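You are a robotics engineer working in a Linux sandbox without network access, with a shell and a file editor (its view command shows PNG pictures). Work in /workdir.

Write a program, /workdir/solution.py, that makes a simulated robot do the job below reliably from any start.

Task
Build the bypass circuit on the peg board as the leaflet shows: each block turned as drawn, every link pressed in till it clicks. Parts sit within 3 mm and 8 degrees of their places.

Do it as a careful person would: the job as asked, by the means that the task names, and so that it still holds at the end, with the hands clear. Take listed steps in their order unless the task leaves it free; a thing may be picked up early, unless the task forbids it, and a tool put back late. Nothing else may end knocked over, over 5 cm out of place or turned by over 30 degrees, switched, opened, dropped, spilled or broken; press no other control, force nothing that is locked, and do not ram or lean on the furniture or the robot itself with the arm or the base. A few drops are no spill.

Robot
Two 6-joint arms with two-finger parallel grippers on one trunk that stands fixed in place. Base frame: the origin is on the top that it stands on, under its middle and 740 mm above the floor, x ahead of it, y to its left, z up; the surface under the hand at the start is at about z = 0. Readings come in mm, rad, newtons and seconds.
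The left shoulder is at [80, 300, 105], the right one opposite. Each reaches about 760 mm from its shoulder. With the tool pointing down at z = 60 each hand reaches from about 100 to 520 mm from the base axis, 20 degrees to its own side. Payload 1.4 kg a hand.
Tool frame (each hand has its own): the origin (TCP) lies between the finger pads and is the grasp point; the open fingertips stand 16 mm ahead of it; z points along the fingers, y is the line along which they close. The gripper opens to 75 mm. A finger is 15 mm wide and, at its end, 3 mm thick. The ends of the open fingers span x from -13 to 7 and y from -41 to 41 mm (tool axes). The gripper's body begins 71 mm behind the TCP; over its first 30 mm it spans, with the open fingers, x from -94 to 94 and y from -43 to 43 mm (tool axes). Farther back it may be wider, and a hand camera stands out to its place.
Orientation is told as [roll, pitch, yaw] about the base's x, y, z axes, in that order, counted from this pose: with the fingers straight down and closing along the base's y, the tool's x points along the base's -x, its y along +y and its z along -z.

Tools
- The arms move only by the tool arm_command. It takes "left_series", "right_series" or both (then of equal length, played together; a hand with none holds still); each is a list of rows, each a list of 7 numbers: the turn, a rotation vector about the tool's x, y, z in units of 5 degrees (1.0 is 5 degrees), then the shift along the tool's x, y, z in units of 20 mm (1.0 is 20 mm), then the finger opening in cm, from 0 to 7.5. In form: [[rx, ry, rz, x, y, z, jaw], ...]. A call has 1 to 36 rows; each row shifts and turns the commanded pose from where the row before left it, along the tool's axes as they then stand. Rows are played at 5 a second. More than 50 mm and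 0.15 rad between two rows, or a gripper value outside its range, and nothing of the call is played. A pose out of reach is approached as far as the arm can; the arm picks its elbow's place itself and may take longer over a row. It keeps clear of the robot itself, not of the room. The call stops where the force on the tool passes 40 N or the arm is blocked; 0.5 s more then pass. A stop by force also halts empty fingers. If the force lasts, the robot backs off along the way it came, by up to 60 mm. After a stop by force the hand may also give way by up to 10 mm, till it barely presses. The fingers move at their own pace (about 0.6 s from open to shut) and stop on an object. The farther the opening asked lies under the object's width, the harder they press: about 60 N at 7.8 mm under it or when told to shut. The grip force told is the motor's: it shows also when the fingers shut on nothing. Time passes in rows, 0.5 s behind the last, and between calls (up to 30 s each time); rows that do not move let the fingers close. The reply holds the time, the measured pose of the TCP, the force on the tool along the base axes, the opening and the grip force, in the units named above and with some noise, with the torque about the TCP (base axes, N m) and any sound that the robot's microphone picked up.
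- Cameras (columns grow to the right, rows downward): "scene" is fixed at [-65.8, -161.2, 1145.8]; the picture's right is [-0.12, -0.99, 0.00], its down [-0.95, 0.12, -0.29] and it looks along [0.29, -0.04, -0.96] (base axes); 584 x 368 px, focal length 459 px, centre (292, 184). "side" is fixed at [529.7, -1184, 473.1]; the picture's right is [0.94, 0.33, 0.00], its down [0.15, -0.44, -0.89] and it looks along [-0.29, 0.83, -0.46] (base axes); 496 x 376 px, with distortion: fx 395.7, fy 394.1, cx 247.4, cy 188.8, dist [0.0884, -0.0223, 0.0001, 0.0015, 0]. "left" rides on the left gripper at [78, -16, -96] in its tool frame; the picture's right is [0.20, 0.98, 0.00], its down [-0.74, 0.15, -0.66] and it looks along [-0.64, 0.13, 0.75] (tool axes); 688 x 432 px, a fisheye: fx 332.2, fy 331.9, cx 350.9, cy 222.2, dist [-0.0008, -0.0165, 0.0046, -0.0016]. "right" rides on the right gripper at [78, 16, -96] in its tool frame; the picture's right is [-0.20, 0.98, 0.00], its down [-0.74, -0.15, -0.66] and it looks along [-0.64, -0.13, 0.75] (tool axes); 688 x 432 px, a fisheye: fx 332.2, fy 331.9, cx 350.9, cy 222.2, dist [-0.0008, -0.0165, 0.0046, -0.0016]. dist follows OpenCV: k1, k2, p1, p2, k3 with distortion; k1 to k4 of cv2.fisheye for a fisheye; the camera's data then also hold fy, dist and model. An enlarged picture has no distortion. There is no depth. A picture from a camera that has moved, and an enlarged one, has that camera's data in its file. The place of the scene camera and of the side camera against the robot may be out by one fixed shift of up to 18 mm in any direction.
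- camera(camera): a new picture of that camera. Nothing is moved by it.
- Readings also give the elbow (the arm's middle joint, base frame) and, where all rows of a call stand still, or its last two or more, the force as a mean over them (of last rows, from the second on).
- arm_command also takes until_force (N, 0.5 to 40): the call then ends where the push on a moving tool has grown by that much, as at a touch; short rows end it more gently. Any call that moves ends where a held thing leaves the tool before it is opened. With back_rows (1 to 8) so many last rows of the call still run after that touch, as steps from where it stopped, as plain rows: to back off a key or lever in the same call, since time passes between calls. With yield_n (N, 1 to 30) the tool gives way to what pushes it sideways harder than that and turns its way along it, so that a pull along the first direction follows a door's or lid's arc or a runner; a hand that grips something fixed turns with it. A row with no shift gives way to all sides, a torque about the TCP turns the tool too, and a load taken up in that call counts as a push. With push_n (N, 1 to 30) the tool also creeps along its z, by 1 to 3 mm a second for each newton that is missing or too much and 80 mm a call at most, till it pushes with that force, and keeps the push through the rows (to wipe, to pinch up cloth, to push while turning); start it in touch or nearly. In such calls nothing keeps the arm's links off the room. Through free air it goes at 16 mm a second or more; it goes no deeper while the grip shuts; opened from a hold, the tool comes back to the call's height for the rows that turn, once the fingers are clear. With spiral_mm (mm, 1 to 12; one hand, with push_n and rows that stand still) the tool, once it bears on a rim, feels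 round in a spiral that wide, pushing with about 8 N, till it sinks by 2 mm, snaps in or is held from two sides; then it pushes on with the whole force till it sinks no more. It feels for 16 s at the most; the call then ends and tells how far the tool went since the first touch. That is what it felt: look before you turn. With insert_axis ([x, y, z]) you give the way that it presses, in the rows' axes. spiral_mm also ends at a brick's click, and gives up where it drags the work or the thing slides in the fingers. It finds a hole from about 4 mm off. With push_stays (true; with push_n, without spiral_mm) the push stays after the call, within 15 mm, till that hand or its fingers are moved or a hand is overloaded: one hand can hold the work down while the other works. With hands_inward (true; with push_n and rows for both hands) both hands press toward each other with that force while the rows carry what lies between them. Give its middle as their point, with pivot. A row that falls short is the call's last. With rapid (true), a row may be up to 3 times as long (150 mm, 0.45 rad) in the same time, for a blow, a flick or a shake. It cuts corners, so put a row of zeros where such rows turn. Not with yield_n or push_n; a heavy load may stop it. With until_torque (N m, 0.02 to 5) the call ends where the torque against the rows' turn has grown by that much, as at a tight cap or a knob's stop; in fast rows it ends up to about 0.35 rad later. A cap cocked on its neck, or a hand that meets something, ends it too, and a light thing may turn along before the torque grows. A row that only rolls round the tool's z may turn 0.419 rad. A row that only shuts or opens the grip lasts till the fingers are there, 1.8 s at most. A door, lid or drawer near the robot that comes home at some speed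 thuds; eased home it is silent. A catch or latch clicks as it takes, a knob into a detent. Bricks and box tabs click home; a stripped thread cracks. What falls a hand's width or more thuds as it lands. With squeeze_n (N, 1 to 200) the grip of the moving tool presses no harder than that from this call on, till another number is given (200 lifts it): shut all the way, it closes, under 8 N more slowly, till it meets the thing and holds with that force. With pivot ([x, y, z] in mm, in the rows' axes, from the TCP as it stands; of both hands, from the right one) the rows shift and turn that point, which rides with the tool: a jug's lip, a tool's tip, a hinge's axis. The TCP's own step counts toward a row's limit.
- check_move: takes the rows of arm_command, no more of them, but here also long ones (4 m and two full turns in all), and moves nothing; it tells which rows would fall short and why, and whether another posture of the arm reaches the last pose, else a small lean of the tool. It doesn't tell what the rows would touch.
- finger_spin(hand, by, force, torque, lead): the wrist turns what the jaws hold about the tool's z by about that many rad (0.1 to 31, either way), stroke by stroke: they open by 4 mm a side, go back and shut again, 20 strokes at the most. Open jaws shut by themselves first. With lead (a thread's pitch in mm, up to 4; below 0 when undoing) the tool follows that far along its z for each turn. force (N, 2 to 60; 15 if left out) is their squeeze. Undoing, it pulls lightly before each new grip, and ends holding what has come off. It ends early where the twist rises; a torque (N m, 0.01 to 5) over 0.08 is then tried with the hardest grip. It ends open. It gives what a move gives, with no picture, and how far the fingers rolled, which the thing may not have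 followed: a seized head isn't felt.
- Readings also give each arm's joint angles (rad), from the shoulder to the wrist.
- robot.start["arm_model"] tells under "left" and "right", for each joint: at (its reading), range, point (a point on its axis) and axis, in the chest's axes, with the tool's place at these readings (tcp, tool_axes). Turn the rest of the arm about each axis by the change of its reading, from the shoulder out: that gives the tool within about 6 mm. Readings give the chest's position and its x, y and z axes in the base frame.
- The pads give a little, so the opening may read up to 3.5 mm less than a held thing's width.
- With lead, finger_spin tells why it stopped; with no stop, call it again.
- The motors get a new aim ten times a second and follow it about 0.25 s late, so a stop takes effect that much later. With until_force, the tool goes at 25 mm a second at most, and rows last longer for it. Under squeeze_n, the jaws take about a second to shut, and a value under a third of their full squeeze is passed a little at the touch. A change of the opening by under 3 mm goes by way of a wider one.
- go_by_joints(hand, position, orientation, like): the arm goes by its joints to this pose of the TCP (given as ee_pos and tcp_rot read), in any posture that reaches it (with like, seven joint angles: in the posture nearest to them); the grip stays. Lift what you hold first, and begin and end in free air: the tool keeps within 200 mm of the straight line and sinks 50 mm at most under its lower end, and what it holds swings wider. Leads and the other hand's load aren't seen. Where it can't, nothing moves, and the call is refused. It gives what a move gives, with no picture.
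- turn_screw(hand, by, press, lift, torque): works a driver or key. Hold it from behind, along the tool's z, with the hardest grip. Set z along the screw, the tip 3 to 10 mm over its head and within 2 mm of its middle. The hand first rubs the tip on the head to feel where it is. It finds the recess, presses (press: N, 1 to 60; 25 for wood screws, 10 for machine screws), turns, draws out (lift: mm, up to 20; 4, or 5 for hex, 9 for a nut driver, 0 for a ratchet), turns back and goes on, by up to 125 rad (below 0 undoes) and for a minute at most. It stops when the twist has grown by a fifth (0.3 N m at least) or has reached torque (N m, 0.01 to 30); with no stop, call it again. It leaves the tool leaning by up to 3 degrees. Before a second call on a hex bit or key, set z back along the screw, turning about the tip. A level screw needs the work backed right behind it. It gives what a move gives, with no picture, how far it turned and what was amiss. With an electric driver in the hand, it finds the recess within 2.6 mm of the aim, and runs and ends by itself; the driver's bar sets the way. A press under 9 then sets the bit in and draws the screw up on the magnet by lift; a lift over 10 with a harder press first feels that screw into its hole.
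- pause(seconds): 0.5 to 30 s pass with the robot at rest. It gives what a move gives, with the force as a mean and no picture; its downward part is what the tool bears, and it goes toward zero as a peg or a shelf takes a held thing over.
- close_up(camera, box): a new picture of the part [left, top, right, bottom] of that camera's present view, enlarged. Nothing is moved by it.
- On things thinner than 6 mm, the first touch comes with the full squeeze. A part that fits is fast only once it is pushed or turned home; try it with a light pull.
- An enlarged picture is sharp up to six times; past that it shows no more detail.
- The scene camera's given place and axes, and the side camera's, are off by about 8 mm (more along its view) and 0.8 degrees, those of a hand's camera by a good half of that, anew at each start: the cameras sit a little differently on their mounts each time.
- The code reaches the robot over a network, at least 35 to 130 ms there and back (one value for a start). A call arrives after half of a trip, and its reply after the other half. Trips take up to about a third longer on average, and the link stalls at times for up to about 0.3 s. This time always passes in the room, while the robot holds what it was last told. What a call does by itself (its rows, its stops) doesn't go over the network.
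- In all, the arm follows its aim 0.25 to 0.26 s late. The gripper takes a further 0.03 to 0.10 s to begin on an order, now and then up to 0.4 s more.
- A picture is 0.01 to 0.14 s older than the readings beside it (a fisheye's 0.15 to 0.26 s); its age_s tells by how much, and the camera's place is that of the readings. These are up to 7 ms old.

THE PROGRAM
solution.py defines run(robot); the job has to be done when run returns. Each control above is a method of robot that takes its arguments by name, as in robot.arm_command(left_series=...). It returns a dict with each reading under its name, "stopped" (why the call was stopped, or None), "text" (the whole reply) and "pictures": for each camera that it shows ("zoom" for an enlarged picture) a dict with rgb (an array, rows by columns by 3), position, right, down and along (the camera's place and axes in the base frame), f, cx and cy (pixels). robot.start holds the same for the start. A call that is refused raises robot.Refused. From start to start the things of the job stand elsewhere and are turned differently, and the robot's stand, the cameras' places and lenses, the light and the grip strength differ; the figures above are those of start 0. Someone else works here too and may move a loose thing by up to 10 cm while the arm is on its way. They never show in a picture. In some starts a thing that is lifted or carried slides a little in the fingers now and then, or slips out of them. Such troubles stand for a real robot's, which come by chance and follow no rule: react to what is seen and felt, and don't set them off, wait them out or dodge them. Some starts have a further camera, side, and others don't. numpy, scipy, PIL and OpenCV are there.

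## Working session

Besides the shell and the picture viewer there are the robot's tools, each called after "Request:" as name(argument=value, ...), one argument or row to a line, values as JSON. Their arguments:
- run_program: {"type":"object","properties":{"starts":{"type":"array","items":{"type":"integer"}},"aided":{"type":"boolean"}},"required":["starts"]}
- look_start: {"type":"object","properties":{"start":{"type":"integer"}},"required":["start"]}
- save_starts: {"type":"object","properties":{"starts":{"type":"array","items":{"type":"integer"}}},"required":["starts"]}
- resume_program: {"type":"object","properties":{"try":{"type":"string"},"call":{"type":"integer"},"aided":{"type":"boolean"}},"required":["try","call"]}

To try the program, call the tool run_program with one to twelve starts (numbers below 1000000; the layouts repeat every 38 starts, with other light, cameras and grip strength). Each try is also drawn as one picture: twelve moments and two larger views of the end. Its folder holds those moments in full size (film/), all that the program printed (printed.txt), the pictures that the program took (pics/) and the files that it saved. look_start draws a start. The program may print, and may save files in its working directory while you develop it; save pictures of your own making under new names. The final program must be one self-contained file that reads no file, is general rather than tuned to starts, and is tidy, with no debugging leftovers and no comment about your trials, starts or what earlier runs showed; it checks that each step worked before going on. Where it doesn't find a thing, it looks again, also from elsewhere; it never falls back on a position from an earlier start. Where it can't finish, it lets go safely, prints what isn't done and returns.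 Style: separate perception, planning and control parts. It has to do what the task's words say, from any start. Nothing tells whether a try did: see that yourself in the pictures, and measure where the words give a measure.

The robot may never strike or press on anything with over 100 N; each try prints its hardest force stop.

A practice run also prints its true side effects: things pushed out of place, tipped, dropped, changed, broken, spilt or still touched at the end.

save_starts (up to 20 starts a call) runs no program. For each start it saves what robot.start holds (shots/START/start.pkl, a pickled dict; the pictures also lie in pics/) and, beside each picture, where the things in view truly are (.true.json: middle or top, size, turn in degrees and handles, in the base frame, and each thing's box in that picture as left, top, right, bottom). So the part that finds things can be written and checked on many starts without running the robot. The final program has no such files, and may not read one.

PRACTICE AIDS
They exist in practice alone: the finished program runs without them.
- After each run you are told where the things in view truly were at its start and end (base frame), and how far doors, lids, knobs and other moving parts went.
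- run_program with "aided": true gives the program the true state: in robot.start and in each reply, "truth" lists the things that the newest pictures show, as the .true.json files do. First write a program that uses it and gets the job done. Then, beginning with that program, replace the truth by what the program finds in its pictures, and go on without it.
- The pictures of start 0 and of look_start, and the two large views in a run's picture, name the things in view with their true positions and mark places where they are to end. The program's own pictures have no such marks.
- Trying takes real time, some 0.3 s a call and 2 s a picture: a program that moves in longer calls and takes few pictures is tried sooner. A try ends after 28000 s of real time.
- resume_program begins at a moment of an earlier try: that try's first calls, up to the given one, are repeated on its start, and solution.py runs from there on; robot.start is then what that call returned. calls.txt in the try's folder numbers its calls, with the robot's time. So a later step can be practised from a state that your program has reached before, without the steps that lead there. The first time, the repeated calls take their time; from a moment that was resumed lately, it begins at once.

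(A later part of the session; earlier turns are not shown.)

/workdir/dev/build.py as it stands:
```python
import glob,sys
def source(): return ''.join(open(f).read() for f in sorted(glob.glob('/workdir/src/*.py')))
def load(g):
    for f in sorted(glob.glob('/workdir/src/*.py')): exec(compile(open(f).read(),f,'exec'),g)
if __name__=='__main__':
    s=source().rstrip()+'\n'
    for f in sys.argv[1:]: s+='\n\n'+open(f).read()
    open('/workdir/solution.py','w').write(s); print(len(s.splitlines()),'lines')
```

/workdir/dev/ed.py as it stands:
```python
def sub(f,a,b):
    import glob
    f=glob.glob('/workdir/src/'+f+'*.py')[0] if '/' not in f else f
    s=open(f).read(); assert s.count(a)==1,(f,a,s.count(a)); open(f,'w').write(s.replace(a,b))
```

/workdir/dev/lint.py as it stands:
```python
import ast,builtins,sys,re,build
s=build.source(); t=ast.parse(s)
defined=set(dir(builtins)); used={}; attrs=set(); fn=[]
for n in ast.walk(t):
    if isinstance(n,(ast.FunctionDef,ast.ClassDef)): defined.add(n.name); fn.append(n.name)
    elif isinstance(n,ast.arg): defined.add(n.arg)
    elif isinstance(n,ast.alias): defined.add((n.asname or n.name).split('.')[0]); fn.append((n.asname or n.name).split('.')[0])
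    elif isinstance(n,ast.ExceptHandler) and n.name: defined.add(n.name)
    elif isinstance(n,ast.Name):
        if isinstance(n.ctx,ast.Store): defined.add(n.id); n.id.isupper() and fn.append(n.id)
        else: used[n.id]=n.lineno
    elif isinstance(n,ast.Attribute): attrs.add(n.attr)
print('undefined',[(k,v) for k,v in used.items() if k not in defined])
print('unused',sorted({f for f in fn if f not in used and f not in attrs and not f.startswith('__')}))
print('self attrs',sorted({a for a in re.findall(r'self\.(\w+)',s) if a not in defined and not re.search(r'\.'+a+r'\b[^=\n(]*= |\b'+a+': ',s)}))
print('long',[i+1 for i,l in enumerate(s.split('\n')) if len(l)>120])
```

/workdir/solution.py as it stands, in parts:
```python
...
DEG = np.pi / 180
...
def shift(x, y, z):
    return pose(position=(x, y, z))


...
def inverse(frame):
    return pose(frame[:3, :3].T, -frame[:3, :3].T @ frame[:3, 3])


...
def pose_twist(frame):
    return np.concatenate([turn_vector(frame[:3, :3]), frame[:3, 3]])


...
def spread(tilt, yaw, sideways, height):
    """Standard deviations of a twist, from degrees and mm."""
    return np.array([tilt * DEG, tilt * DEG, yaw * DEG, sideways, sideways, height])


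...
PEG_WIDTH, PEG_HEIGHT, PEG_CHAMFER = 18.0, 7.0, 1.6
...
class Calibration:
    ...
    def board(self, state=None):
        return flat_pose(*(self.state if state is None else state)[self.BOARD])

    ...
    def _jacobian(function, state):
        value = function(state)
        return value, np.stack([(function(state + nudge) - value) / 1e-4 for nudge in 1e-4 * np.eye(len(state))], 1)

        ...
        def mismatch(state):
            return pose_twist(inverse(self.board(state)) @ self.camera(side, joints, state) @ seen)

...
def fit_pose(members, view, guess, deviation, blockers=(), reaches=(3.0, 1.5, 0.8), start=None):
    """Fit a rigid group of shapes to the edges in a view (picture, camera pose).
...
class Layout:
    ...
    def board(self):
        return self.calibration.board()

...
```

```bash
cd /workdir/dev; export OMP_NUM_THREADS=1; grep -n "^SLOTS" -B3 -A12 ../solution.py; python3 - <<'EOF'
from ed import sub
sub('35','''        if fit.support > 0.6:
            return fit
        wider = fit_pose(members, view, fit.pose, spread(2, 2, 5, 5), screens, (5, 3, 2, 1, 0.8))
        return wider if wider.support > fit.support + 0.1 else fit
''','''        if fit.support > 0.68:
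            return fit
        # A poor fit may have caught the wrong edges or, after a wide search, the wrong row of pegs.
        rows = [(0, 0), (1, 0), (-1, 0), (0, 1), (0, -1)] if swing > 6 * DEG else [(0, 0)]
        other = max((fit_pose(members, view, fit.pose @ shift(*PEG_PITCH * row, 0), spread(2, 2, 5, 5), screens,
                              (5, 3, 2, 1, 0.8)) for row in rows), key=lambda fit: fit.score)
        return other if other.support > fit.support + 0.08 else fit
''')
sub('12','''PEG_WIDTH, PEG_HEIGHT, PEG_CHAMFER = 18.0, 7.0, 1.6
''','''PEG_WIDTH, PEG_HEIGHT, PEG_CHAMFER, PEG_PITCH = 18.0, 7.0, 1.6, np.array([72.0, 60.0])
''')
sub('15','''"""Drive mismatch(state) toward zero, unless it is far beyond belief; a second pass is linear about the first."""''','''"""Drive mismatch(state) toward zero in two linear passes, unless it is far beyond belief."""''')
sub('15','''        camera = inverse(self.board()) @ self.camera(side, joints)
        _, jacobian = self._jacobian(
            lambda state: pose_twist(inverse(self.camera(side, joints, state)) @ self.board(state) @ camera), self.state)
''','''        def seeming_move(state):
            return pose_twist(inverse(self.camera(side, joints, state)) @ self.board(state) @ camera)

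        camera = inverse(self.board()) @ self.camera(side, joints)
        _, jacobian = self._jacobian(seeming_move, self.state)
''')
EOF
python3 build.py; python3 lint.py; time python3 replaycal5.py 042_start787 031_start26 031_start27 032_start37 031_start20 042_start783 042_start775 040_start33 040_start185
```

```text
422-        return f"{self.kind.name} at ({self.x}, {self.y}) on the board"
423-
424-
425:SLOTS = [
426-    Slot(2, INLET, 0, 90, -90), Slot(2, TEE, 0, 30, 90), Slot(2, OUTLET, 0, -30, -90), Slot(2, TEE, 0, -90, 90),
427-    Slot(3, ELBOW, 72, 30, 180), Slot(3, COIL, 72, -30, 90), Slot(3, ELBOW, 72, -90, 90),
428-    Slot(3, ELBOW, -72, 30, -90), Slot(3, SENSOR, -72, -30, 90), Slot(3, ELBOW, -72, -90, 0),
429-    *[Slot(4, RED_LINK, x, y, 0) for x in (36, -36) for y in (30, -90)],
430-    *[Slot(4, WHITE_LINK, x, y, 90) for x, y in ((0, 60), (0, -60), (72, 0), (72, -60), (-72, 0), (-72, -60))],
431-]
432-
433-PLATE = Shape([rounded_box(*BOARD_SIZE[:2], 0, BOARD_SIZE[2], (2.0, 2.0), 1.5, spacing=3.0, creases=False)],
434-              covers=[standing_box(BOARD_SIZE, spacing=6.0)])
435-PEG = Shape([Solid([(sx * half, sy * half, z) for sx in (-1, 1) for sy in (-1, 1) for half, z in (
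436-    (PEG_WIDTH / 2, 0), (PEG_WIDTH / 2, PEG_HEIGHT - PEG_CHAMFER), (PEG_WIDTH / 2 - PEG_CHAMFER, PEG_HEIGHT))])])
437-RACK = Shape([standing_box(RACK_SIZE, spacing=3.0)])
2681 lines
undefined []
unused ['run']
self attrs []
long []
787 R0.68/0.61 R0.67/0.66 R0.74/0.70 R0.76/0.69 L0.68/0.62 L0.72/0.65 L0.74/0.69 L0.70/0.65
t26 R0.79/0.72 R0.72/0.71 R0.73/0.71 R0.75/0.70 L0.55/0.52 L0.63/0.57 L0.61/0.52 L0.70/0.67
t27 R0.76/0.69 R0.70/0.64 R0.76/0.70 R0.74/0.72 L0.62/0.60 L0.67/0.58 L0.64/0.61 L0.75/0.71
t37 L0.78/0.72 L0.77/0.70 L0.52/0.42! [FALSE 9mm 0.7deg true 0.73/0.66] L0.73/0.62 R0.64/0.62 R0.64/0.61 R0.62/0.61 R0.68/0.65
t20 L0.71/0.54 L0.67/0.59 L0.74/0.66 L0.78/0.73 R0.65/0.59 R0.69/0.68 R0.68/0.66 R0.76/0.73
783 L0.73/0.64 L0.74/0.72 L0.81/0.76 L0.81/0.75 R0.60/0.59 R0.59/0.58 R0.58/0.57 R0.71/0.69
775 R0.60/0.57 R0.63/0.62 R0.68/0.60 R0.67/0.63 L0.60/0.57 L0.63/0.54 L0.69/0.66 L0.66/0.63
t33 L0.54/0.48! [FALSE 9mm 1.2deg true 0.79/0.73] L0.77/0.71 L0.69/0.61 L0.80/0.74 L0.76/0.70 R0.74/0.70 R0.72/0.69 R0.82/0.81 R0.75/0.72
185 L0.72/0.64 L0.69/0.62 L0.69/0.63 L0.78/0.74 R0.73/0.71 R0.73/0.71 R0.75/0.72 R0.77/0.72
real	0m55.509s
user	0m57.160s
sys	0m1.939s
```

```bash
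cd /workdir; cp solution.py /tmp/solution_v4.py; rm -rf /tmp/src_v4; cp -r src /tmp/src_v4; md5sum solution.py; cat dev/ends3.py
```

```text
c4c0cb375f6b492683eeec1c4fd8c7f5  solution.py
"""The board from above in each try's last hand picture of the final check (or last film frame)."""
import sys,glob
import numpy as np, cv2
run=sys.argv[1]; tiles=[]
for d in sorted(glob.glob(f'/workdir/runs/{run}_start*'),key=lambda s:int(s.split('start')[1])):
    im=cv2.imread(sorted(glob.glob(d+'/film/*'))[-1]); hsv=cv2.cvtColor(im,cv2.COLOR_BGR2HSV)
    red=((hsv[...,1]>130)&(hsv[...,2]>50)&((hsv[...,0]<14)|(hsv[...,0]>172))).astype(np.float32)
    score=cv2.blur(red,(90,90)); y,x=np.nonzero(score>score.max()*.97); cx,cy=int(x.mean()),int(y.mean()); s=68
    im=cv2.copyMakeBorder(im,s,s,s,s,cv2.BORDER_CONSTANT)
    t=cv2.resize(im[cy:cy+2*s,cx:cx+2*s],(280,280),interpolation=cv2.INTER_CUBIC)
    cv2.putText(t,d.split('start')[1],(5,22),0,0.7,(0,255,255),2); tiles.append(t)
while len(tiles)%4: tiles.append(np.zeros_like(tiles[0]))
cv2.imwrite('/tmp/ends.png',np.vstack([np.hstack(tiles[i:i+4]) for i in range(0,len(tiles),4)]))
```

Request:
run_program(
  starts=[1167,1173,1168,1169,1170,1171,1172,1174,1175,1176,1177,1143],
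  aided=false,
)

```text
start 1167: the program ran to its end; ended at 2652 s after 1676 calls; force stops 0; side effects: none; picture: runs/043_start1167/film.png
truly, at the start (base frame, mm): inlet block middle [463.0, 371.0, 9.0], turned 75.0 degrees; outlet block middle [439.0, 515.0, 9.0], turned 41.0 degrees; tee block middle [271.0, 365.0, 9.0], turned 101.0 degrees; tee block middle [354.0, 356.0, 9.0], turned 176.0 degrees; coil block middle [58.0, 447.0, 9.0], turned 105.0 degrees; sensor block middle [204.0, 407.0, 9.0], turned -28.0 degrees; elbow block middle [248.0, 476.0, 9.0], turned 83.0 degrees; elbow block middle [205.0, 297.0, 9.0], turned -75.0 degrees; elbow block middle [138.0, 158.0, 9.0], turned 69.0 degrees; elbow block middle [423.0, 594.0, 9.0], turned -92.0 degrees; short link middle [212.0, 36.0, 9.0], turned 153.0 degrees; short link middle [301.0, -6.0, 9.0], turned -152.0 degrees; short link middle [207.0, 186.0, 9.0], turned -164.0 degrees; short link middle [73.0, 109.0, 9.0], turned 159.0 degrees; short link middle [152.0, 75.0, 9.0], turned 177.0 degrees; short link middle [478.0, -237.0, 9.0], turned 40.0 degrees
truly, at the end (base frame, mm): inlet block middle [360.0, 240.0, 21.0], turned -90.0 degrees; outlet block middle [360.0, 120.0, 21.0], turned -92.0 degrees; tee block middle [360.0, 60.0, 21.0], turned -90.0 degrees; tee block middle [360.0, 180.0, 21.0], turned -90.0 degrees; coil block middle [439.0, 116.0, 27.0], turned -87.0 degrees; sensor block middle [288.0, 120.0, 21.0], turned -90.0 degrees; elbow block middle [432.0, 60.0, 21.0], turned 92.0 degrees; elbow block middle [432.0, 180.0, 21.0], turned -180.0 degrees; elbow block middle [288.0, 60.0, 21.0], turned 0.0 degrees; elbow block middle [288.0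, 180.0, 21.0], turned -90.0 degrees; short link middle [360.0, 90.0, 32.0], turned 90.0 degrees; short link middle [288.0, 150.0, 32.0], turned -90.0 degrees; short link middle [288.0, 90.0, 32.0], turned 91.0 degrees; short link middle [445.0, 82.0, 38.0], turned -113.0 degrees; short link middle [387.0, 82.0, 21.0], turned 96.0 degrees; short link middle [399.0, 114.0, 21.0], turned -91.0 degrees
The elbow block at (-72, 30) on the board doesn't sit right.
Trouble: the left arm fell short.
Trouble: the left hand met something on its way.
Trouble: the short link at (72, -60) on the board didn't go in.
Trouble: the left arm fell short.
Trouble: the left arm fell short.
Trouble: the short link isn't where it was.
Trouble: the left hand met something on its way.
Trouble: the short link at (72, -60) on the board didn't go in.
Trouble: the left arm fell short.
Trouble: the left arm fell short.
Trouble: the left hand didn't get the short link.
Trouble: the short link isn't where it was.
Trouble: the short link isn't where it was.
Trouble: the left hand didn't get the short link.
Trouble: the short link isn't where it was.
Trouble: the short link isn't where it was.
Trouble: the left hand didn't get the short link.
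Trouble: the left arm fell short.
Trouble: the short link at (72, -60) on the board didn't go in.
Trouble: the left arm fell short.
Trouble: the left arm fell short.
The short link at (72, 0) on the board doesn't sit right.
Trouble: the left arm fell short.
Trouble: the left arm fell short.
Trouble: the short link isn't where it was.
The short link at (72, -60) on the board doesn't sit right.
Trouble: the left arm fell short.
Trouble: the left arm fell short.
Trouble: the left arm fell short.
Trouble: the left arm fell short.
Trouble: the left arm fell short.
Not done: short link at (0, 60) on the board; short link at (72, 0) on the board; short link at (72, -60) on the board.

start 1173: the program ran to its end; ended at 1727 s after 1082 calls; force stops 0; side effects: none; picture: runs/043_start1173/film.png
truly, at the start (base frame, mm): inlet block middle [341.0, -41.0, 9.0], turned -145.0 degrees; outlet block middle [47.0, 93.0, 9.0], turned -14.0 degrees; tee block middle [208.0, -91.0, 9.0], turned 121.0 degrees; tee block middle [173.0, -186.0, 9.0], turned 71.0 degrees; coil block middle [273.0, -22.0, 9.0], turned -133.0 degrees; sensor block middle [310.0, 171.0, 9.0], turned 133.0 degrees; elbow block middle [0.0, -152.0, 9.0], turned 167.0 degrees; elbow block middle [95.0, 18.0, 9.0], turned -66.0 degrees; elbow block middle [210.0, 32.0, 9.0], turned 116.0 degrees; elbow block middle [259.0, 114.0, 9.0], turned 178.0 degrees; short link middle [328.0, -296.0, 9.0], turned -172.0 degrees; short link middle [365.0, -424.0, 9.0], turned 39.0 degrees; short link middle [457.0, -482.0, 9.0], turned 21.0 degrees; short link middle [600.0, -237.0, 11.0], turned 140.0 degrees; short link middle [412.0, -383.0, 9.0], turned 117.0 degrees; short link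 middle [343.0, -369.0, 9.0], turned -169.0 degrees
truly, at the end (base frame, mm): inlet block middle [368.0, -141.0, 21.0], turned -44.0 degrees; outlet block middle [453.0, -226.0, 21.0], turned -45.0 degrees; tee block middle [495.0, -269.0, 21.0], turned -44.0 degrees; tee block middle [410.0, -184.0, 21.0], turned -45.0 degrees; coil block middle [504.0, -176.0, 21.0], turned -45.0 degrees; sensor block middle [402.0, -277.0, 21.0], turned 135.0 degrees; elbow block middle [546.0, -218.0, 21.0], turned 135.0 degrees; elbow block middle [359.0, -235.0, 21.0], turned -45.0 degrees; elbow block middle [461.0, -133.0, 21.0], turned -136.0 degrees; elbow block middle [444.0, -320.0, 21.0], turned 45.0 degrees; short link middle [474.0, -247.0, 32.0], turned 135.0 degrees; short link middle [389.0, -163.0, 32.0], turned -46.0 degrees; short link middle [482.0, -154.0, 32.0], turned -45.0 degrees; short link middle [380.0, -256.0, 32.0], turned 134.0 degrees; short link middle [525.0, -197.0, 32.0], turned -46.0 degrees; short link middle [423.0, -298.0, 32.0], turned 135.0 degrees
Trouble: the right arm fell short.
Trouble: the right arm fell short.
Trouble: the right hand didn't get the elbow block.
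Trouble: the right hand didn't get the elbow block.
The circuit is built.

start 1168: the program ran to its end; ended at 1626 s after 994 calls; force stops 0; side effects: none; picture: runs/043_start1168/film.png
truly, at the start (base frame, mm): inlet block middle [503.0, 407.0, 9.0], turned -21.0 degrees; outlet block middle [213.0, 276.0, 9.0], turned 8.0 degrees; tee block middle [182.0, 75.0, 9.0], turned -46.0 degrees; tee block middle [415.0, 410.0, 9.0], turned 23.0 degrees; coil block middle [496.0, 321.0, 9.0], turned -113.0 degrees; sensor block middle [165.0, 485.0, 9.0], turned 21.0 degrees; elbow block middle [199.0, 204.0, 9.0], turned -64.0 degrees; elbow block middle [288.0, 561.0, 9.0], turned 13.0 degrees; elbow block middle [257.0, 353.0, 9.0], turned 55.0 degrees; elbow block middle [321.0, 495.0, 9.0], turned 8.0 degrees; short link middle [335.0, -5.0, 9.0], turned 26.0 degrees; short link middle [450.0, -249.0, 9.0], turned -179.0 degrees; short link middle [159.0, 5.0, 9.0], turned 120.0 degrees; short link middle [466.0, 34.0, 13.0], turned -143.0 degrees; short link middle [475.0, -101.0, 6.0], turned -96.0 degrees; short link middle [166.0, -140.0, 9.0], turned 87.0 degrees
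truly, at the end (base frame, mm): inlet block middle [360.0, 240.0, 21.0], turned -90.0 degrees; outlet block middle [360.0, 120.0, 21.0], turned -90.0 degrees; tee block middle [360.0, 180.0, 21.0], turned -90.0 degrees; tee block middle [360.0, 60.0, 21.0], turned -90.0 degrees; coil block middle [432.0, 120.0, 21.0], turned 90.0 degrees; sensor block middle [288.0, 120.0, 21.0], turned -90.0 degrees; elbow block middle [288.0, 180.0, 21.0], turned -90.0 degrees; elbow block middle [432.0, 180.0, 21.0], turned 180.0 degrees; elbow block middle [288.0, 60.0, 21.0], turned 0.0 degrees; elbow block middle [432.0, 60.0, 21.0], turned 90.0 degrees; short link middle [288.0, 150.0, 32.0], turned 90.0 degrees; short link middle [360.0, 90.0, 32.0], turned -90.0 degrees; short link middle [288.0, 90.0, 32.0], turned 90.0 degrees; short link middle [432.0, 90.0, 32.0], turned -90.0 degrees; short link middle [360.0, 210.0, 32.0], turned -90.0 degrees; short link middle [432.0, 150.0, 32.0], turned -90.0 degrees
Trouble: the short link isn't where it was.
Trouble: the short link at (72, -60) on the board didn't go in.
Trouble: the short link isn't where it was.
The circuit is built.

start 1169: the program ran to its end; ended at 1398 s after 907 calls; force stops 0; side effects: none; picture: runs/043_start1169/film.png
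truly, at the start (base frame, mm): inlet block middle [182.0, -184.0, 9.0], turned 73.0 degrees; outlet block middle [325.0, 210.0, 9.0], turned -50.0 degrees; tee block middle [331.0, 13.0, 9.0], turned -7.0 degrees; tee block middle [365.0, -71.0, 9.0], turned -111.0 degrees; coil block middle [456.0, 41.0, 9.0], turned -174.0 degrees; sensor block middle [407.0, 126.0, 9.0], turned -79.0 degrees; elbow block middle [279.0, 81.0, 9.0], turned 125.0 degrees; elbow block middle [163.0, -102.0, 9.0], turned -173.0 degrees; elbow block middle [244.0, 191.0, 9.0], turned 158.0 degrees; elbow block middle [222.0, -26.0, 9.0], turned -158.0 degrees; short link middle [146.0, -380.0, 9.0], turned 138.0 degrees; short link middle [185.0, -434.0, 9.0], turned 14.0 degrees; short link middle [109.0, -579.0, 9.0], turned -22.0 degrees; short link middle [639.0, -489.0, 9.0], turned 15.0 degrees; short link middle [376.0, -417.0, 6.0], turned 150.0 degrees; short link middle [143.0, -471.0, 9.0], turned -169.0 degrees
truly, at the end (base frame, mm): inlet block middle [360.0, -160.0, 21.0], turned -90.0 degrees; outlet block middle [360.0, -280.0, 21.0], turned -90.0 degrees; tee block middle [360.0, -340.0, 21.0], turned -90.0 degrees; tee block middle [360.0, -220.0, 21.0], turned -89.0 degrees; coil block middle [432.0, -280.0, 21.0], turned -90.0 degrees; sensor block middle [288.0, -280.0, 21.0], turned -90.0 degrees; elbow block middle [288.0, -220.0, 21.0], turned -91.0 degrees; elbow block middle [432.0, -220.0, 21.0], turned 180.0 degrees; elbow block middle [288.0, -340.0, 21.0], turned 0.0 degrees; elbow block middle [432.0, -340.0, 21.0], turned 90.0 degrees; short link middle [288.0, -310.0, 32.0], turned -90.0 degrees; short link middle [360.0, -190.0, 32.0], turned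 90.0 degrees; short link middle [432.0, -250.0, 32.0], turned 90.0 degrees; short link middle [360.0, -310.0, 32.0], turned -90.0 degrees; short link middle [432.0, -310.0, 32.0], turned -90.0 degrees; short link middle [288.0, -250.0, 32.0], turned -90.0 degrees
The circuit is built.

start 1170: the program ran to its end; ended at 1473 s after 953 calls; force stops 0; side effects: none; picture: runs/043_start1170/film.png
truly, at the start (base frame, mm): inlet block middle [551.0, 153.0, 9.0], turned -96.0 degrees; outlet block middle [347.0, 118.0, 9.0], turned -44.0 degrees; tee block middle [435.0, 48.0, 9.0], turned -4.0 degrees; tee block middle [154.0, 202.0, 9.0], turned 158.0 degrees; coil block middle [368.0, 38.0, 9.0], turned 72.0 degrees; sensor block middle [548.0, 242.0, 9.0], turned 132.0 degrees; elbow block middle [177.0, -172.0, 9.0], turned -18.0 degrees; elbow block middle [217.0, 1.0, 9.0], turned -179.0 degrees; elbow block middle [337.0, 248.0, 9.0], turned -119.0 degrees; elbow block middle [177.0, 100.0, 9.0], turned -180.0 degrees; short link middle [581.0, -453.0, 9.0], turned -125.0 degrees; short link middle [477.0, -337.0, 9.0], turned -49.0 degrees; short link middle [167.0, -242.0, 9.0], turned 126.0 degrees; short link middle [514.0, -547.0, 9.0], turned -3.0 degrees; short link middle [153.0, -386.0, 9.0], turned 24.0 degrees; short link middle [232.0, -547.0, 9.0], turned 26.0 degrees
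truly, at the end (base frame, mm): inlet block middle [360.0, -60.0, 21.0], turned -90.0 degrees; outlet block middle [360.0, -180.0, 21.0], turned -90.0 degrees; tee block middle [360.0, -240.0, 21.0], turned -90.0 degrees; tee block middle [360.0, -120.0, 21.0], turned -90.0 degrees; coil block middle [432.0, -180.0, 21.0], turned 91.0 degrees; sensor block middle [288.0, -180.0, 21.0], turned 90.0 degrees; elbow block middle [288.0, -120.0, 21.0], turned -90.0 degrees; elbow block middle [288.0, -240.0, 21.0], turned 0.0 degrees; elbow block middle [432.0, -240.0, 21.0], turned 89.0 degrees; elbow block middle [432.0, -120.0, 21.0], turned 180.0 degrees; short link middle [432.0, -210.0, 32.0], turned -90.0 degrees; short link middle [360.0, -90.0, 32.0], turned 90.0 degrees; short link middle [360.0, -210.0, 32.0], turned -90.0 degrees; short link middle [432.0, -150.0, 32.0], turned 90.0 degrees; short link middle [288.0, -210.0, 32.0], turned 90.0 degrees; short link middle [288.0, -150.0, 32.0], turned 90.0 degrees
The circuit is built.

start 1171: the program ran to its end; ended at 1475 s after 946 calls; force stops 0; side effects: none; picture: runs/043_start1171/film.png
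truly, at the start (base frame, mm): inlet block middle [158.0, 63.0, 9.0], turned 137.0 degrees; outlet block middle [458.0, -122.0, 9.0], turned 91.0 degrees; tee block middle [626.0, -94.0, 9.0], turned -109.0 degrees; tee block middle [175.0, -291.0, 9.0], turned 120.0 degrees; coil block middle [200.0, -208.0, 9.0], turned -120.0 degrees; sensor block middle [337.0, 91.0, 9.0], turned 161.0 degrees; elbow block middle [449.0, 66.0, 9.0], turned -151.0 degrees; elbow block middle [120.0, -170.0, 9.0], turned 148.0 degrees; elbow block middle [363.0, -161.0, 9.0], turned 146.0 degrees; elbow block middle [496.0, 2.0, 9.0], turned 93.0 degrees; short link middle [46.0, -499.0, 9.0], turned -11.0 degrees; short link middle [526.0, -720.0, 9.0], turned 122.0 degrees; short link middle [189.0, -496.0, 9.0], turned -104.0 degrees; short link middle [477.0, -614.0, 9.0], turned 79.0 degrees; short link middle [355.0, -783.0, 9.0], turned -133.0 degrees; short link middle [464.0, -795.0, 9.0], turned 128.0 degrees
truly, at the end (base frame, mm): inlet block middle [360.0, -260.0, 21.0], turned -90.0 degrees; outlet block middle [360.0, -380.0, 21.0], turned -90.0 degrees; tee block middle [360.0, -440.0, 21.0], turned -90.0 degrees; tee block middle [360.0, -320.0, 21.0], turned -89.0 degrees; coil block middle [432.0, -380.0, 21.0], turned -89.0 degrees; sensor block middle [288.0, -380.0, 21.0], turned 90.0 degrees; elbow block middle [288.0, -320.0, 21.0], turned -90.0 degrees; elbow block middle [432.0, -320.0, 21.0], turned -180.0 degrees; elbow block middle [432.0, -440.0, 21.0], turned 90.0 degrees; elbow block middle [288.0, -440.0, 21.0], turned 1.0 degrees; short link middle [288.0, -410.0, 32.0], turned -90.0 degrees; short link middle [360.0, -290.0, 32.0],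 turned -91.0 degrees; short link middle [360.0, -410.0, 32.0], turned -90.0 degrees; short link middle [288.0, -350.0, 32.0], turned -90.0 degrees; short link middle [432.0, -350.0, 32.0], turned 89.0 degrees; short link middle [432.0, -410.0, 32.0], turned -90.0 degrees
Trouble: the elbow block isn't where it was.
The circuit is built.

start 1172: the program ran to its end; ended at 1714 s after 1042 calls; force stops 0; side effects: none; picture: runs/043_start1172/film.png
truly, at the start (base frame, mm): inlet block middle [463.0, 582.0, 9.0], turned -63.0 degrees; outlet block middle [364.0, 572.0, 9.0], turned -7.0 degrees; tee block middle [355.0, 469.0, 9.0], turned 122.0 degrees; tee block middle [265.0, 424.0, 9.0], turned -177.0 degrees; coil block middle [479.0, 495.0, 9.0], turned -99.0 degrees; sensor block middle [141.0, 587.0, 9.0], turned -113.0 degrees; elbow block middle [183.0, 370.0, 9.0], turned 155.0 degrees; elbow block middle [501.0, 689.0, 9.0], turned 54.0 degrees; elbow block middle [39.0, 487.0, 9.0], turned 48.0 degrees; elbow block middle [180.0, 493.0, 9.0], turned -179.0 degrees; short link middle [58.0, 115.0, 9.0], turned -31.0 degrees; short link middle [464.0, -195.0, 9.0], turned 171.0 degrees; short link middle [238.0, 137.0, 6.0], turned 58.0 degrees; short link middle [330.0, -133.0, 6.0], turned 25.0 degrees; short link middle [375.0, 94.0, 9.0], turned -153.0 degrees; short link middle [132.0, 245.0, 9.0], turned 92.0 degrees
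truly, at the end (base frame, mm): inlet block middle [360.0, 340.0, 21.0], turned -90.0 degrees; outlet block middle [360.0, 220.0, 21.0], turned -90.0 degrees; tee block middle [360.0, 160.0, 21.0], turned -91.0 degrees; tee block middle [360.0, 280.0, 21.0], turned -90.0 degrees; coil block middle [432.0, 220.0, 21.0], turned -90.0 degrees; sensor block middle [288.0, 220.0, 21.0], turned 90.0 degrees; elbow block middle [432.0, 160.0, 21.0], turned 91.0 degrees; elbow block middle [288.0, 160.0, 21.0], turned 0.0 degrees; elbow block middle [288.0, 280.0, 21.0], turned -89.0 degrees; elbow block middle [432.0, 280.0, 21.0], turned 180.0 degrees; short link middle [288.0, 250.0, 32.0], turned -90.0 degrees; short link middle [432.0, 190.0, 32.0], turned -90.0 degrees; short link middle [360.0, 190.0, 32.0], turned 90.0 degrees; short link middle [432.0, 250.0, 32.0], turned -90.0 degrees; short link middle [288.0, 190.0, 32.0], turned 90.0 degrees; short link middle [360.0, 310.0, 32.0], turned 90.0 degrees
Trouble: the long link slipped in the left hand.
The circuit is built.

start 1174: the program ran to its end; ended at 1562 s after 941 calls; force stops 0; side effects: none; picture: runs/043_start1174/film.png
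truly, at the start (base frame, mm): inlet block middle [207.0, 373.0, 9.0], turned -57.0 degrees; outlet block middle [298.0, 424.0, 9.0], turned -85.0 degrees; tee block middle [273.0, 496.0, 9.0], turned -177.0 degrees; tee block middle [258.0, 636.0, 9.0], turned 17.0 degrees; coil block middle [169.0, 526.0, 9.0], turned -133.0 degrees; sensor block middle [337.0, 561.0, 9.0], turned 143.0 degrees; elbow block middle [592.0, 499.0, 9.0], turned -129.0 degrees; elbow block middle [171.0, 452.0, 9.0], turned -135.0 degrees; elbow block middle [465.0, 467.0, 9.0], turned 179.0 degrees; elbow block middle [147.0, 642.0, 9.0], turned -23.0 degrees; short link middle [82.0, -2.0, 9.0], turned -112.0 degrees; short link middle [301.0, 87.0, 6.0], turned -151.0 degrees; short link middle [505.0, 39.0, 9.0], turned 8.0 degrees; short link middle [187.0, 126.0, 9.0], turned 164.0 degrees; short link middle [517.0, -126.0, 9.0], turned -10.0 degrees; short link middle [181.0, 195.0, 9.0], turned 178.0 degrees
truly, at the end (base frame, mm): inlet block middle [360.0, 340.0, 21.0], turned -90.0 degrees; outlet block middle [360.0, 220.0, 21.0], turned -90.0 degrees; tee block middle [360.0, 160.0, 21.0], turned -91.0 degrees; tee block middle [360.0, 280.0, 21.0], turned -90.0 degrees; coil block middle [432.0, 220.0, 21.0], turned -90.0 degrees; sensor block middle [288.0, 220.0, 21.0], turned 91.0 degrees; elbow block middle [288.0, 160.0, 21.0], turned 0.0 degrees; elbow block middle [432.0, 280.0, 21.0], turned -180.0 degrees; elbow block middle [432.0, 160.0, 21.0], turned 90.0 degrees; elbow block middle [288.0, 280.0, 21.0], turned -91.0 degrees; short link middle [360.0, 310.0, 32.0], turned 90.0 degrees; short link middle [288.0, 250.0, 32.0], turned -89.0 degrees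; short link middle [432.0, 190.0, 32.0], turned -90.0 degrees; short link middle [360.0, 190.0, 32.0], turned 90.0 degrees; short link middle [432.0, 250.0, 32.0], turned -90.0 degrees; short link middle [288.0, 190.0, 32.0], turned 90.0 degrees
The circuit is built.

start 1175: the program ran to its end; ended at 1644 s after 1030 calls; force stops 0; side effects: none; picture: runs/043_start1175/film.png
truly, at the start (base frame, mm): inlet block middle [142.0, 211.0, 9.0], turned 121.0 degrees; outlet block middle [503.0, 215.0, 9.0], turned -11.0 degrees; tee block middle [501.0, 103.0, 9.0], turned 59.0 degrees; tee block middle [451.0, 292.0, 9.0], turned 116.0 degrees; coil block middle [575.0, 295.0, 9.0], turned 127.0 degrees; sensor block middle [311.0, 180.0, 9.0], turned -23.0 degrees; elbow block middle [177.0, 33.0, 9.0], turned 107.0 degrees; elbow block middle [177.0, 306.0, 9.0], turned 168.0 degrees; elbow block middle [566.0, 219.0, 9.0], turned -173.0 degrees; elbow block middle [256.0, 265.0, 9.0], turned 17.0 degrees; short link middle [486.0, -126.0, 6.0], turned -40.0 degrees; short link middle [467.0, -427.0, 9.0], turned 142.0 degrees; short link middle [160.0, -92.0, 9.0], turned 32.0 degrees; short link middle [488.0, -328.0, 9.0], turned 7.0 degrees; short link middle [240.0, -134.0, 9.0], turned -124.0 degrees; short link middle [516.0, -429.0, 9.0], turned 103.0 degrees
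truly, at the end (base frame, mm): inlet block middle [360.0, 40.0, 21.0], turned -90.0 degrees; outlet block middle [360.0, -80.0, 21.0], turned -90.0 degrees; tee block middle [360.0, -140.0, 21.0], turned -90.0 degrees; tee block middle [360.0, -20.0, 21.0], turned -90.0 degrees; coil block middle [432.0, -80.0, 21.0], turned 90.0 degrees; sensor block middle [288.0, -80.0, 21.0], turned 89.0 degrees; elbow block middle [288.0, -140.0, 21.0], turned 0.0 degrees; elbow block middle [288.0, -20.0, 21.0], turned -90.0 degrees; elbow block middle [432.0, -20.0, 21.0], turned -180.0 degrees; elbow block middle [432.0, -140.0, 21.0], turned 90.0 degrees; short link middle [432.0, -50.0, 32.0], turned 90.0 degrees; short link middle [360.0, -110.0, 32.0], turned -90.0 degrees; short link middle [288.0, -50.0, 32.0], turned 90.0 degrees; short link middle [360.0, 10.0, 32.0], turned 90.0 degrees; short link middle [432.0, -110.0, 32.0], turned -90.0 degrees; short link middle [288.0, -110.0, 32.0], turned 91.0 degrees
Trouble: the short link isn't where it was.
The circuit is built.

start 1176: the program ran to its end; ended at 1501 s after 965 calls; force stops 0; side effects: none; picture: runs/043_start1176/film.png
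truly, at the start (base frame, mm): inlet block middle [546.0, 555.0, 9.0], turned -73.0 degrees; outlet block middle [142.0, 590.0, 9.0], turned -54.0 degrees; tee block middle [480.0, 344.0, 9.0], turned 83.0 degrees; tee block middle [481.0, 476.0, 9.0], turned -157.0 degrees; coil block middle [267.0, 361.0, 9.0], turned -16.0 degrees; sensor block middle [389.0, 493.0, 9.0], turned 72.0 degrees; elbow block middle [119.0, 468.0, 9.0], turned -136.0 degrees; elbow block middle [184.0, 233.0, 9.0], turned -137.0 degrees; elbow block middle [285.0, 450.0, 9.0], turned 15.0 degrees; elbow block middle [374.0, 575.0, 9.0], turned 37.0 degrees; short link middle [133.0, 43.0, 9.0], turned -71.0 degrees; short link middle [558.0, -82.0, 9.0], turned -103.0 degrees; short link middle [167.0, 141.0, 9.0], turned -28.0 degrees; short link middle [305.0, 4.0, 6.0], turned 17.0 degrees; short link middle [497.0, 92.0, 9.0], turned -91.0 degrees; short link middle [393.0, 6.0, 6.0], turned -138.0 degrees
truly, at the end (base frame, mm): inlet block middle [360.0, 240.0, 21.0], turned -90.0 degrees; outlet block middle [360.0, 120.0, 21.0], turned -89.0 degrees; tee block middle [360.0, 60.0, 21.0], turned -90.0 degrees; tee block middle [360.0, 180.0, 21.0], turned -90.0 degrees; coil block middle [432.0, 120.0, 21.0], turned -90.0 degrees; sensor block middle [288.0, 120.0, 21.0], turned 90.0 degrees; elbow block middle [432.0, 180.0, 21.0], turned -180.0 degrees; elbow block middle [432.0, 60.0, 21.0], turned 90.0 degrees; elbow block middle [288.0, 60.0, 21.0], turned 0.0 degrees; elbow block middle [288.0, 180.0, 21.0], turned -90.0 degrees; short link middle [288.0, 150.0, 32.0], turned -90.0 degrees; short link middle [432.0, 90.0, 32.0], turned -90.0 degrees; short link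 middle [288.0, 90.0, 32.0], turned -90.0 degrees; short link middle [360.0, 210.0, 32.0], turned -90.0 degrees; short link middle [432.0, 150.0, 32.0], turned 90.0 degrees; short link middle [360.0, 90.0, 32.0], turned -90.0 degrees
The circuit is built.

start 1177: the program ran to its end; ended at 1290 s after 836 calls; force stops 0; side effects: none; picture: runs/043_start1177/film.png
truly, at the start (base frame, mm): inlet block middle [204.0, 80.0, 9.0], turned 82.0 degrees; outlet block middle [310.0, 61.0, 9.0], turned 32.0 degrees; tee block middle [522.0, -144.0, 9.0], turned -83.0 degrees; tee block middle [187.0, -363.0, 9.0], turned 61.0 degrees; coil block middle [284.0, -11.0, 9.0], turned -71.0 degrees; sensor block middle [461.0, -76.0, 9.0], turned 15.0 degrees; elbow block middle [341.0, -153.0, 9.0], turned 152.0 degrees; elbow block middle [311.0, -87.0, 9.0], turned 10.0 degrees; elbow block middle [590.0, -114.0, 9.0], turned -74.0 degrees; elbow block middle [151.0, 9.0, 9.0], turned 67.0 degrees; short link middle [263.0, -739.0, 11.0], turned 77.0 degrees; short link middle [127.0, -581.0, 9.0], turned 139.0 degrees; short link middle [215.0, -595.0, 9.0], turned 60.0 degrees; short link middle [346.0, -504.0, 6.0], turned 145.0 degrees; short link middle [162.0, -690.0, 9.0], turned -5.0 degrees; short link middle [231.0, -468.0, 9.0], turned 29.0 degrees
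truly, at the end (base frame, mm): inlet block middle [360.0, -260.0, 21.0], turned -90.0 degrees; outlet block middle [360.0, -380.0, 21.0], turned -90.0 degrees; tee block middle [360.0, -320.0, 21.0], turned -90.0 degrees; tee block middle [360.0, -440.0, 21.0], turned -90.0 degrees; coil block middle [432.0, -380.0, 21.0], turned -90.0 degrees; sensor block middle [288.0, -380.0, 21.0], turned -90.0 degrees; elbow block middle [432.0, -440.0, 21.0], turned 90.0 degrees; elbow block middle [288.0, -440.0, 21.0], turned 0.0 degrees; elbow block middle [432.0, -320.0, 21.0], turned 179.0 degrees; elbow block middle [288.0, -320.0, 21.0], turned -90.0 degrees; short link middle [432.0, -410.0, 32.0], turned 90.0 degrees; short link middle [432.0, -350.0, 32.0], turned 90.0 degrees; short link middle [360.0, -410.0, 32.0], turned 90.0 degrees; short link middle [360.0, -290.0, 32.0], turned -90.0 degrees; short link middle [288.0, -410.0, 32.0], turned -90.0 degrees; short link middle [288.0, -350.0, 32.0], turned 90.0 degrees
The circuit is built.

start 1143: the program ran to its end; ended at 1304 s after 856 calls; force stops 0; side effects: none; picture: runs/043_start1143/film.png
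truly, at the start (base frame, mm): inlet block middle [408.0, 538.0, 9.0], turned -158.0 degrees; outlet block middle [436.0, 438.0, 9.0], turned 149.0 degrees; tee block middle [295.0, 341.0, 9.0], turned 25.0 degrees; tee block middle [595.0, 405.0, 9.0], turned -67.0 degrees; coil block middle [221.0, 192.0, 9.0], turned -2.0 degrees; sensor block middle [199.0, 290.0, 9.0], turned 75.0 degrees; elbow block middle [448.0, 372.0, 9.0], turned -177.0 degrees; elbow block middle [225.0, 409.0, 9.0], turned -30.0 degrees; elbow block middle [265.0, 488.0, 9.0], turned -115.0 degrees; elbow block middle [375.0, 370.0, 9.0], turned -170.0 degrees; short link middle [305.0, -4.0, 9.0], turned -15.0 degrees; short link middle [300.0, -224.0, 6.0], turned -43.0 degrees; short link middle [151.0, 85.0, 9.0], turned -158.0 degrees; short link middle [165.0, -51.0, 9.0], turned -38.0 degrees; short link middle [206.0, -262.0, 9.0], turned 134.0 degrees; short link middle [128.0, 166.0, 9.0], turned 28.0 degrees
truly, at the end (base frame, mm): inlet block middle [360.0, 240.0, 21.0], turned -90.0 degrees; outlet block middle [360.0, 120.0, 21.0], turned -90.0 degrees; tee block middle [360.0, 60.0, 21.0], turned -90.0 degrees; tee block middle [360.0, 180.0, 21.0], turned -90.0 degrees; coil block middle [432.0, 120.0, 21.0], turned 90.0 degrees; sensor block middle [288.0, 120.0, 21.0], turned -90.0 degrees; elbow block middle [432.0, 180.0, 21.0], turned 180.0 degrees; elbow block middle [288.0, 180.0, 21.0], turned -90.0 degrees; elbow block middle [432.0, 60.0, 21.0], turned 90.0 degrees; elbow block middle [288.0, 60.0, 21.0], turned 0.0 degrees; short link middle [432.0, 150.0, 32.0], turned 90.0 degrees; short link middle [360.0, 210.0, 32.0], turned -90.0 degrees; short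 link middle [288.0, 90.0, 32.0], turned 90.0 degrees; short link middle [288.0, 150.0, 32.0], turned -90.0 degrees; short link middle [360.0, 90.0, 32.0], turned -90.0 degrees; short link middle [432.0, 90.0, 32.0], turned 90.0 degrees
The circuit is built.
```

```bash
cd /workdir/dev; export OMP_NUM_THREADS=1; python3 ends3.py 043; grep -n "def follow" -A34 ../solution.py; grep -n "^class Posture" -A48 ../solution.py; grep -n "^def trunk_leeway" -A12 ../solution.py; grep -l "fell short" ../runs/0[34]*/printed.txt
```

```text
2039:    def follow(self, path, force=None):
2040-        """Go through joint angles, one row for each.  With a force, a touch ends it; tells whether one did."""
2041-        for first in range(0, len(path), 24):
2042-            poses = [self.rig.calibration.reading(self.side, self.joints)]
2043-            for joints in path[first:first + 24]:
2044-                poses += poses_between(poses[-1], self.rig.calibration.reading(self.side, joints), 48.0, 0.145)
2045-            twists = [pose_twist(inverse(a) @ b) for a, b in zip(poses, poses[1:] + poses[-1:])]
2046-            stopped = any(self._play(twists[row:row + 36], **({"until_force": force} if force else {}))
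2047-                          for row in range(0, len(twists), 36))
2048-            self.check_hold()
2049-            if stopped and not force:
2050-                reason = self.rig.reply["stopped"]
2051-                self.rig.bumps += "force" in reason or "blocked" in reason
2052-                raise Trouble(f"the {self.name} arm was stopped: {reason}")
2053-            if stopped:
2054-                return True
2055-        return False
2056-
2057-    def line(self, target, step=15.0, force=None):
2058-        path = line_path(self.posture, self.tool, target, step)
2059-        if path is None:
2060-            raise Trouble(f"the {self.name} hand can't reach its aim")
2061-        return self.follow(path, force)
2062-
2063-    def advance(self, target, way, distance, step=4.0):
2064-        """Go to a distance short of a pose along a direction, but not back; tells whether it met something.
2065-
2066-        Going back would take the joints through their slack and spoil the aim.
2067-        """
2068-        left = (target[:3, 3] - self.tool[:3, 3]) @ way
2069-        return self.line(shift(*(-min(distance, left - 0.2) * way)) @ target, step, force=TOUCH)
2070-
2071-    def approach(self, target, way, distances):
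2072-        """Near a pose along a direction in stages, each of which makes up for the last one's error."""
2073-        touched = any(self.advance(target, way, distance) for distance in distances)
1472:class Posture:
1473-    """What decides an arm's outline, apart from its joint angles."""
1474-    side: int
1475-    offsets: np.ndarray
1476-    opening: float = 75.0
1477-    load: Body = None         # a held part, in the tool's frame
1478-
1479-    def joints_for(self, tool, spare=0.06):
1480-        """Joint angles that put the tool there and keep off the joints' ends, or None."""
1481-        joints = solve_joints(self.side, tool)
1482-        return joints if joints is not None and self.allows(joints, spare) else None
1483-
1484-    def limited(self, joints, spare=0.045):
1485-        """The nearest joint angles that keep off the joints' ends, where the arm would stop."""
1486-        low, high = joint_limits(self.side) + self.offsets
1487-        return np.clip(joints, low + spare, high - spare)
1488-
1489-    def allows(self, joints, spare):
1490-        low, high = joint_limits(self.side)
1491-        if np.any(joints - self.offsets < low + spare) or np.any(joints - self.offsets > high - spare):
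1492-            return False
1493-        _, ahead, _, pitch, _, _ = to_cylinder(joints)
1494-        if SHOULDER_OFFSET + ahead - WRIST_LINK * math.sin(pitch) < 70 + 100 * spare:
1495-            return False
1496-        if ahead > 330:
1497-            return True
1498-        frames = joint_frames(self.side, joints - self.offsets)
1499-        centres = apply(inverse(frames[1]) @ frames[-1], KEEP_OUT[:, :3] * (1, self.side, 1))
1500-        centres[:, 2] -= np.clip(centres[:, 2], 0, UPPER_ARM)
1501-        return np.all(np.linalg.norm(centres, axis=1) > KEEP_OUT[:, 3] + 50 * spare)
1502-
1503-    def clearance(self, room, joints, enough=10.0):
1504-        """The gap between the arm and the room, and between its fingers and its own foot and upper arm."""
1505-        bodies = arm_bodies(self.side, joints, self.opening)
1506-        load = [Body(self.load.solid, forward(self.side, joints) @ self.load.pose)] if self.load else []
1507-        if to_cylinder(joints)[1] < 280:
1508-            enough = Room(bodies[:2]).clearance(bodies[len(ARM_PIECES):-2] + load, enough)
1509-        return room.clearance(bodies[2:] + load, enough)
1510-
1511-
1512-def line_path(posture, start, end, step):
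1513-    """Joint angles that take the tool straight from one pose to another, or None."""
1514-    path = [posture.joints_for(tool, -0.1) for tool in poses_between(start, end, step, step / 200)]
1515-    return None if any(joints is None for joints in path) else [posture.limited(joints, 0.01) for joints in path]
1516-
1517-
1518-def sweep(posture, start, end):
1519-    """Joint angles between two postures, with the wrist kept level as it swings round the arm's foot."""
1520-    a, b = to_cylinder(start), to_cylinder(end)
1459:def trunk_leeway(side, tool):
1460-    """About how much nearer the robot would let a hand come to the arms' feet and the mast.
1461-
1462-    The robot's own check is mimicked by spheres (centre, radius) on the hand and rods (start, run, radius).
1463-    """
1464-    centres = apply(tool, HAND_SPHERES[:, :3] * (1, side, 1))
1465-    centres[:, 1] = np.abs(centres[:, 1])
1466-    offsets, runs = centres[:, None] - TRUNK_RODS[:, :3], TRUNK_RODS[:, 3:6]
1467-    offsets -= np.clip((offsets * runs).sum(-1) / (runs * runs).sum(-1), 0, 1)[..., None] * runs
1468-    return (np.linalg.norm(offsets, axis=-1) - HAND_SPHERES[:, 3:] - TRUNK_RODS[:, 6]).min()
1469-
1470-
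1471-@dataclass
../runs/030_start42/printed.txt
../runs/031_start26/printed.txt
../runs/040_start109/printed.txt
../runs/040_start71/printed.txt
../runs/040_start8/printed.txt
../runs/043_start1167/printed.txt
../runs/043_start1173/printed.txt
```

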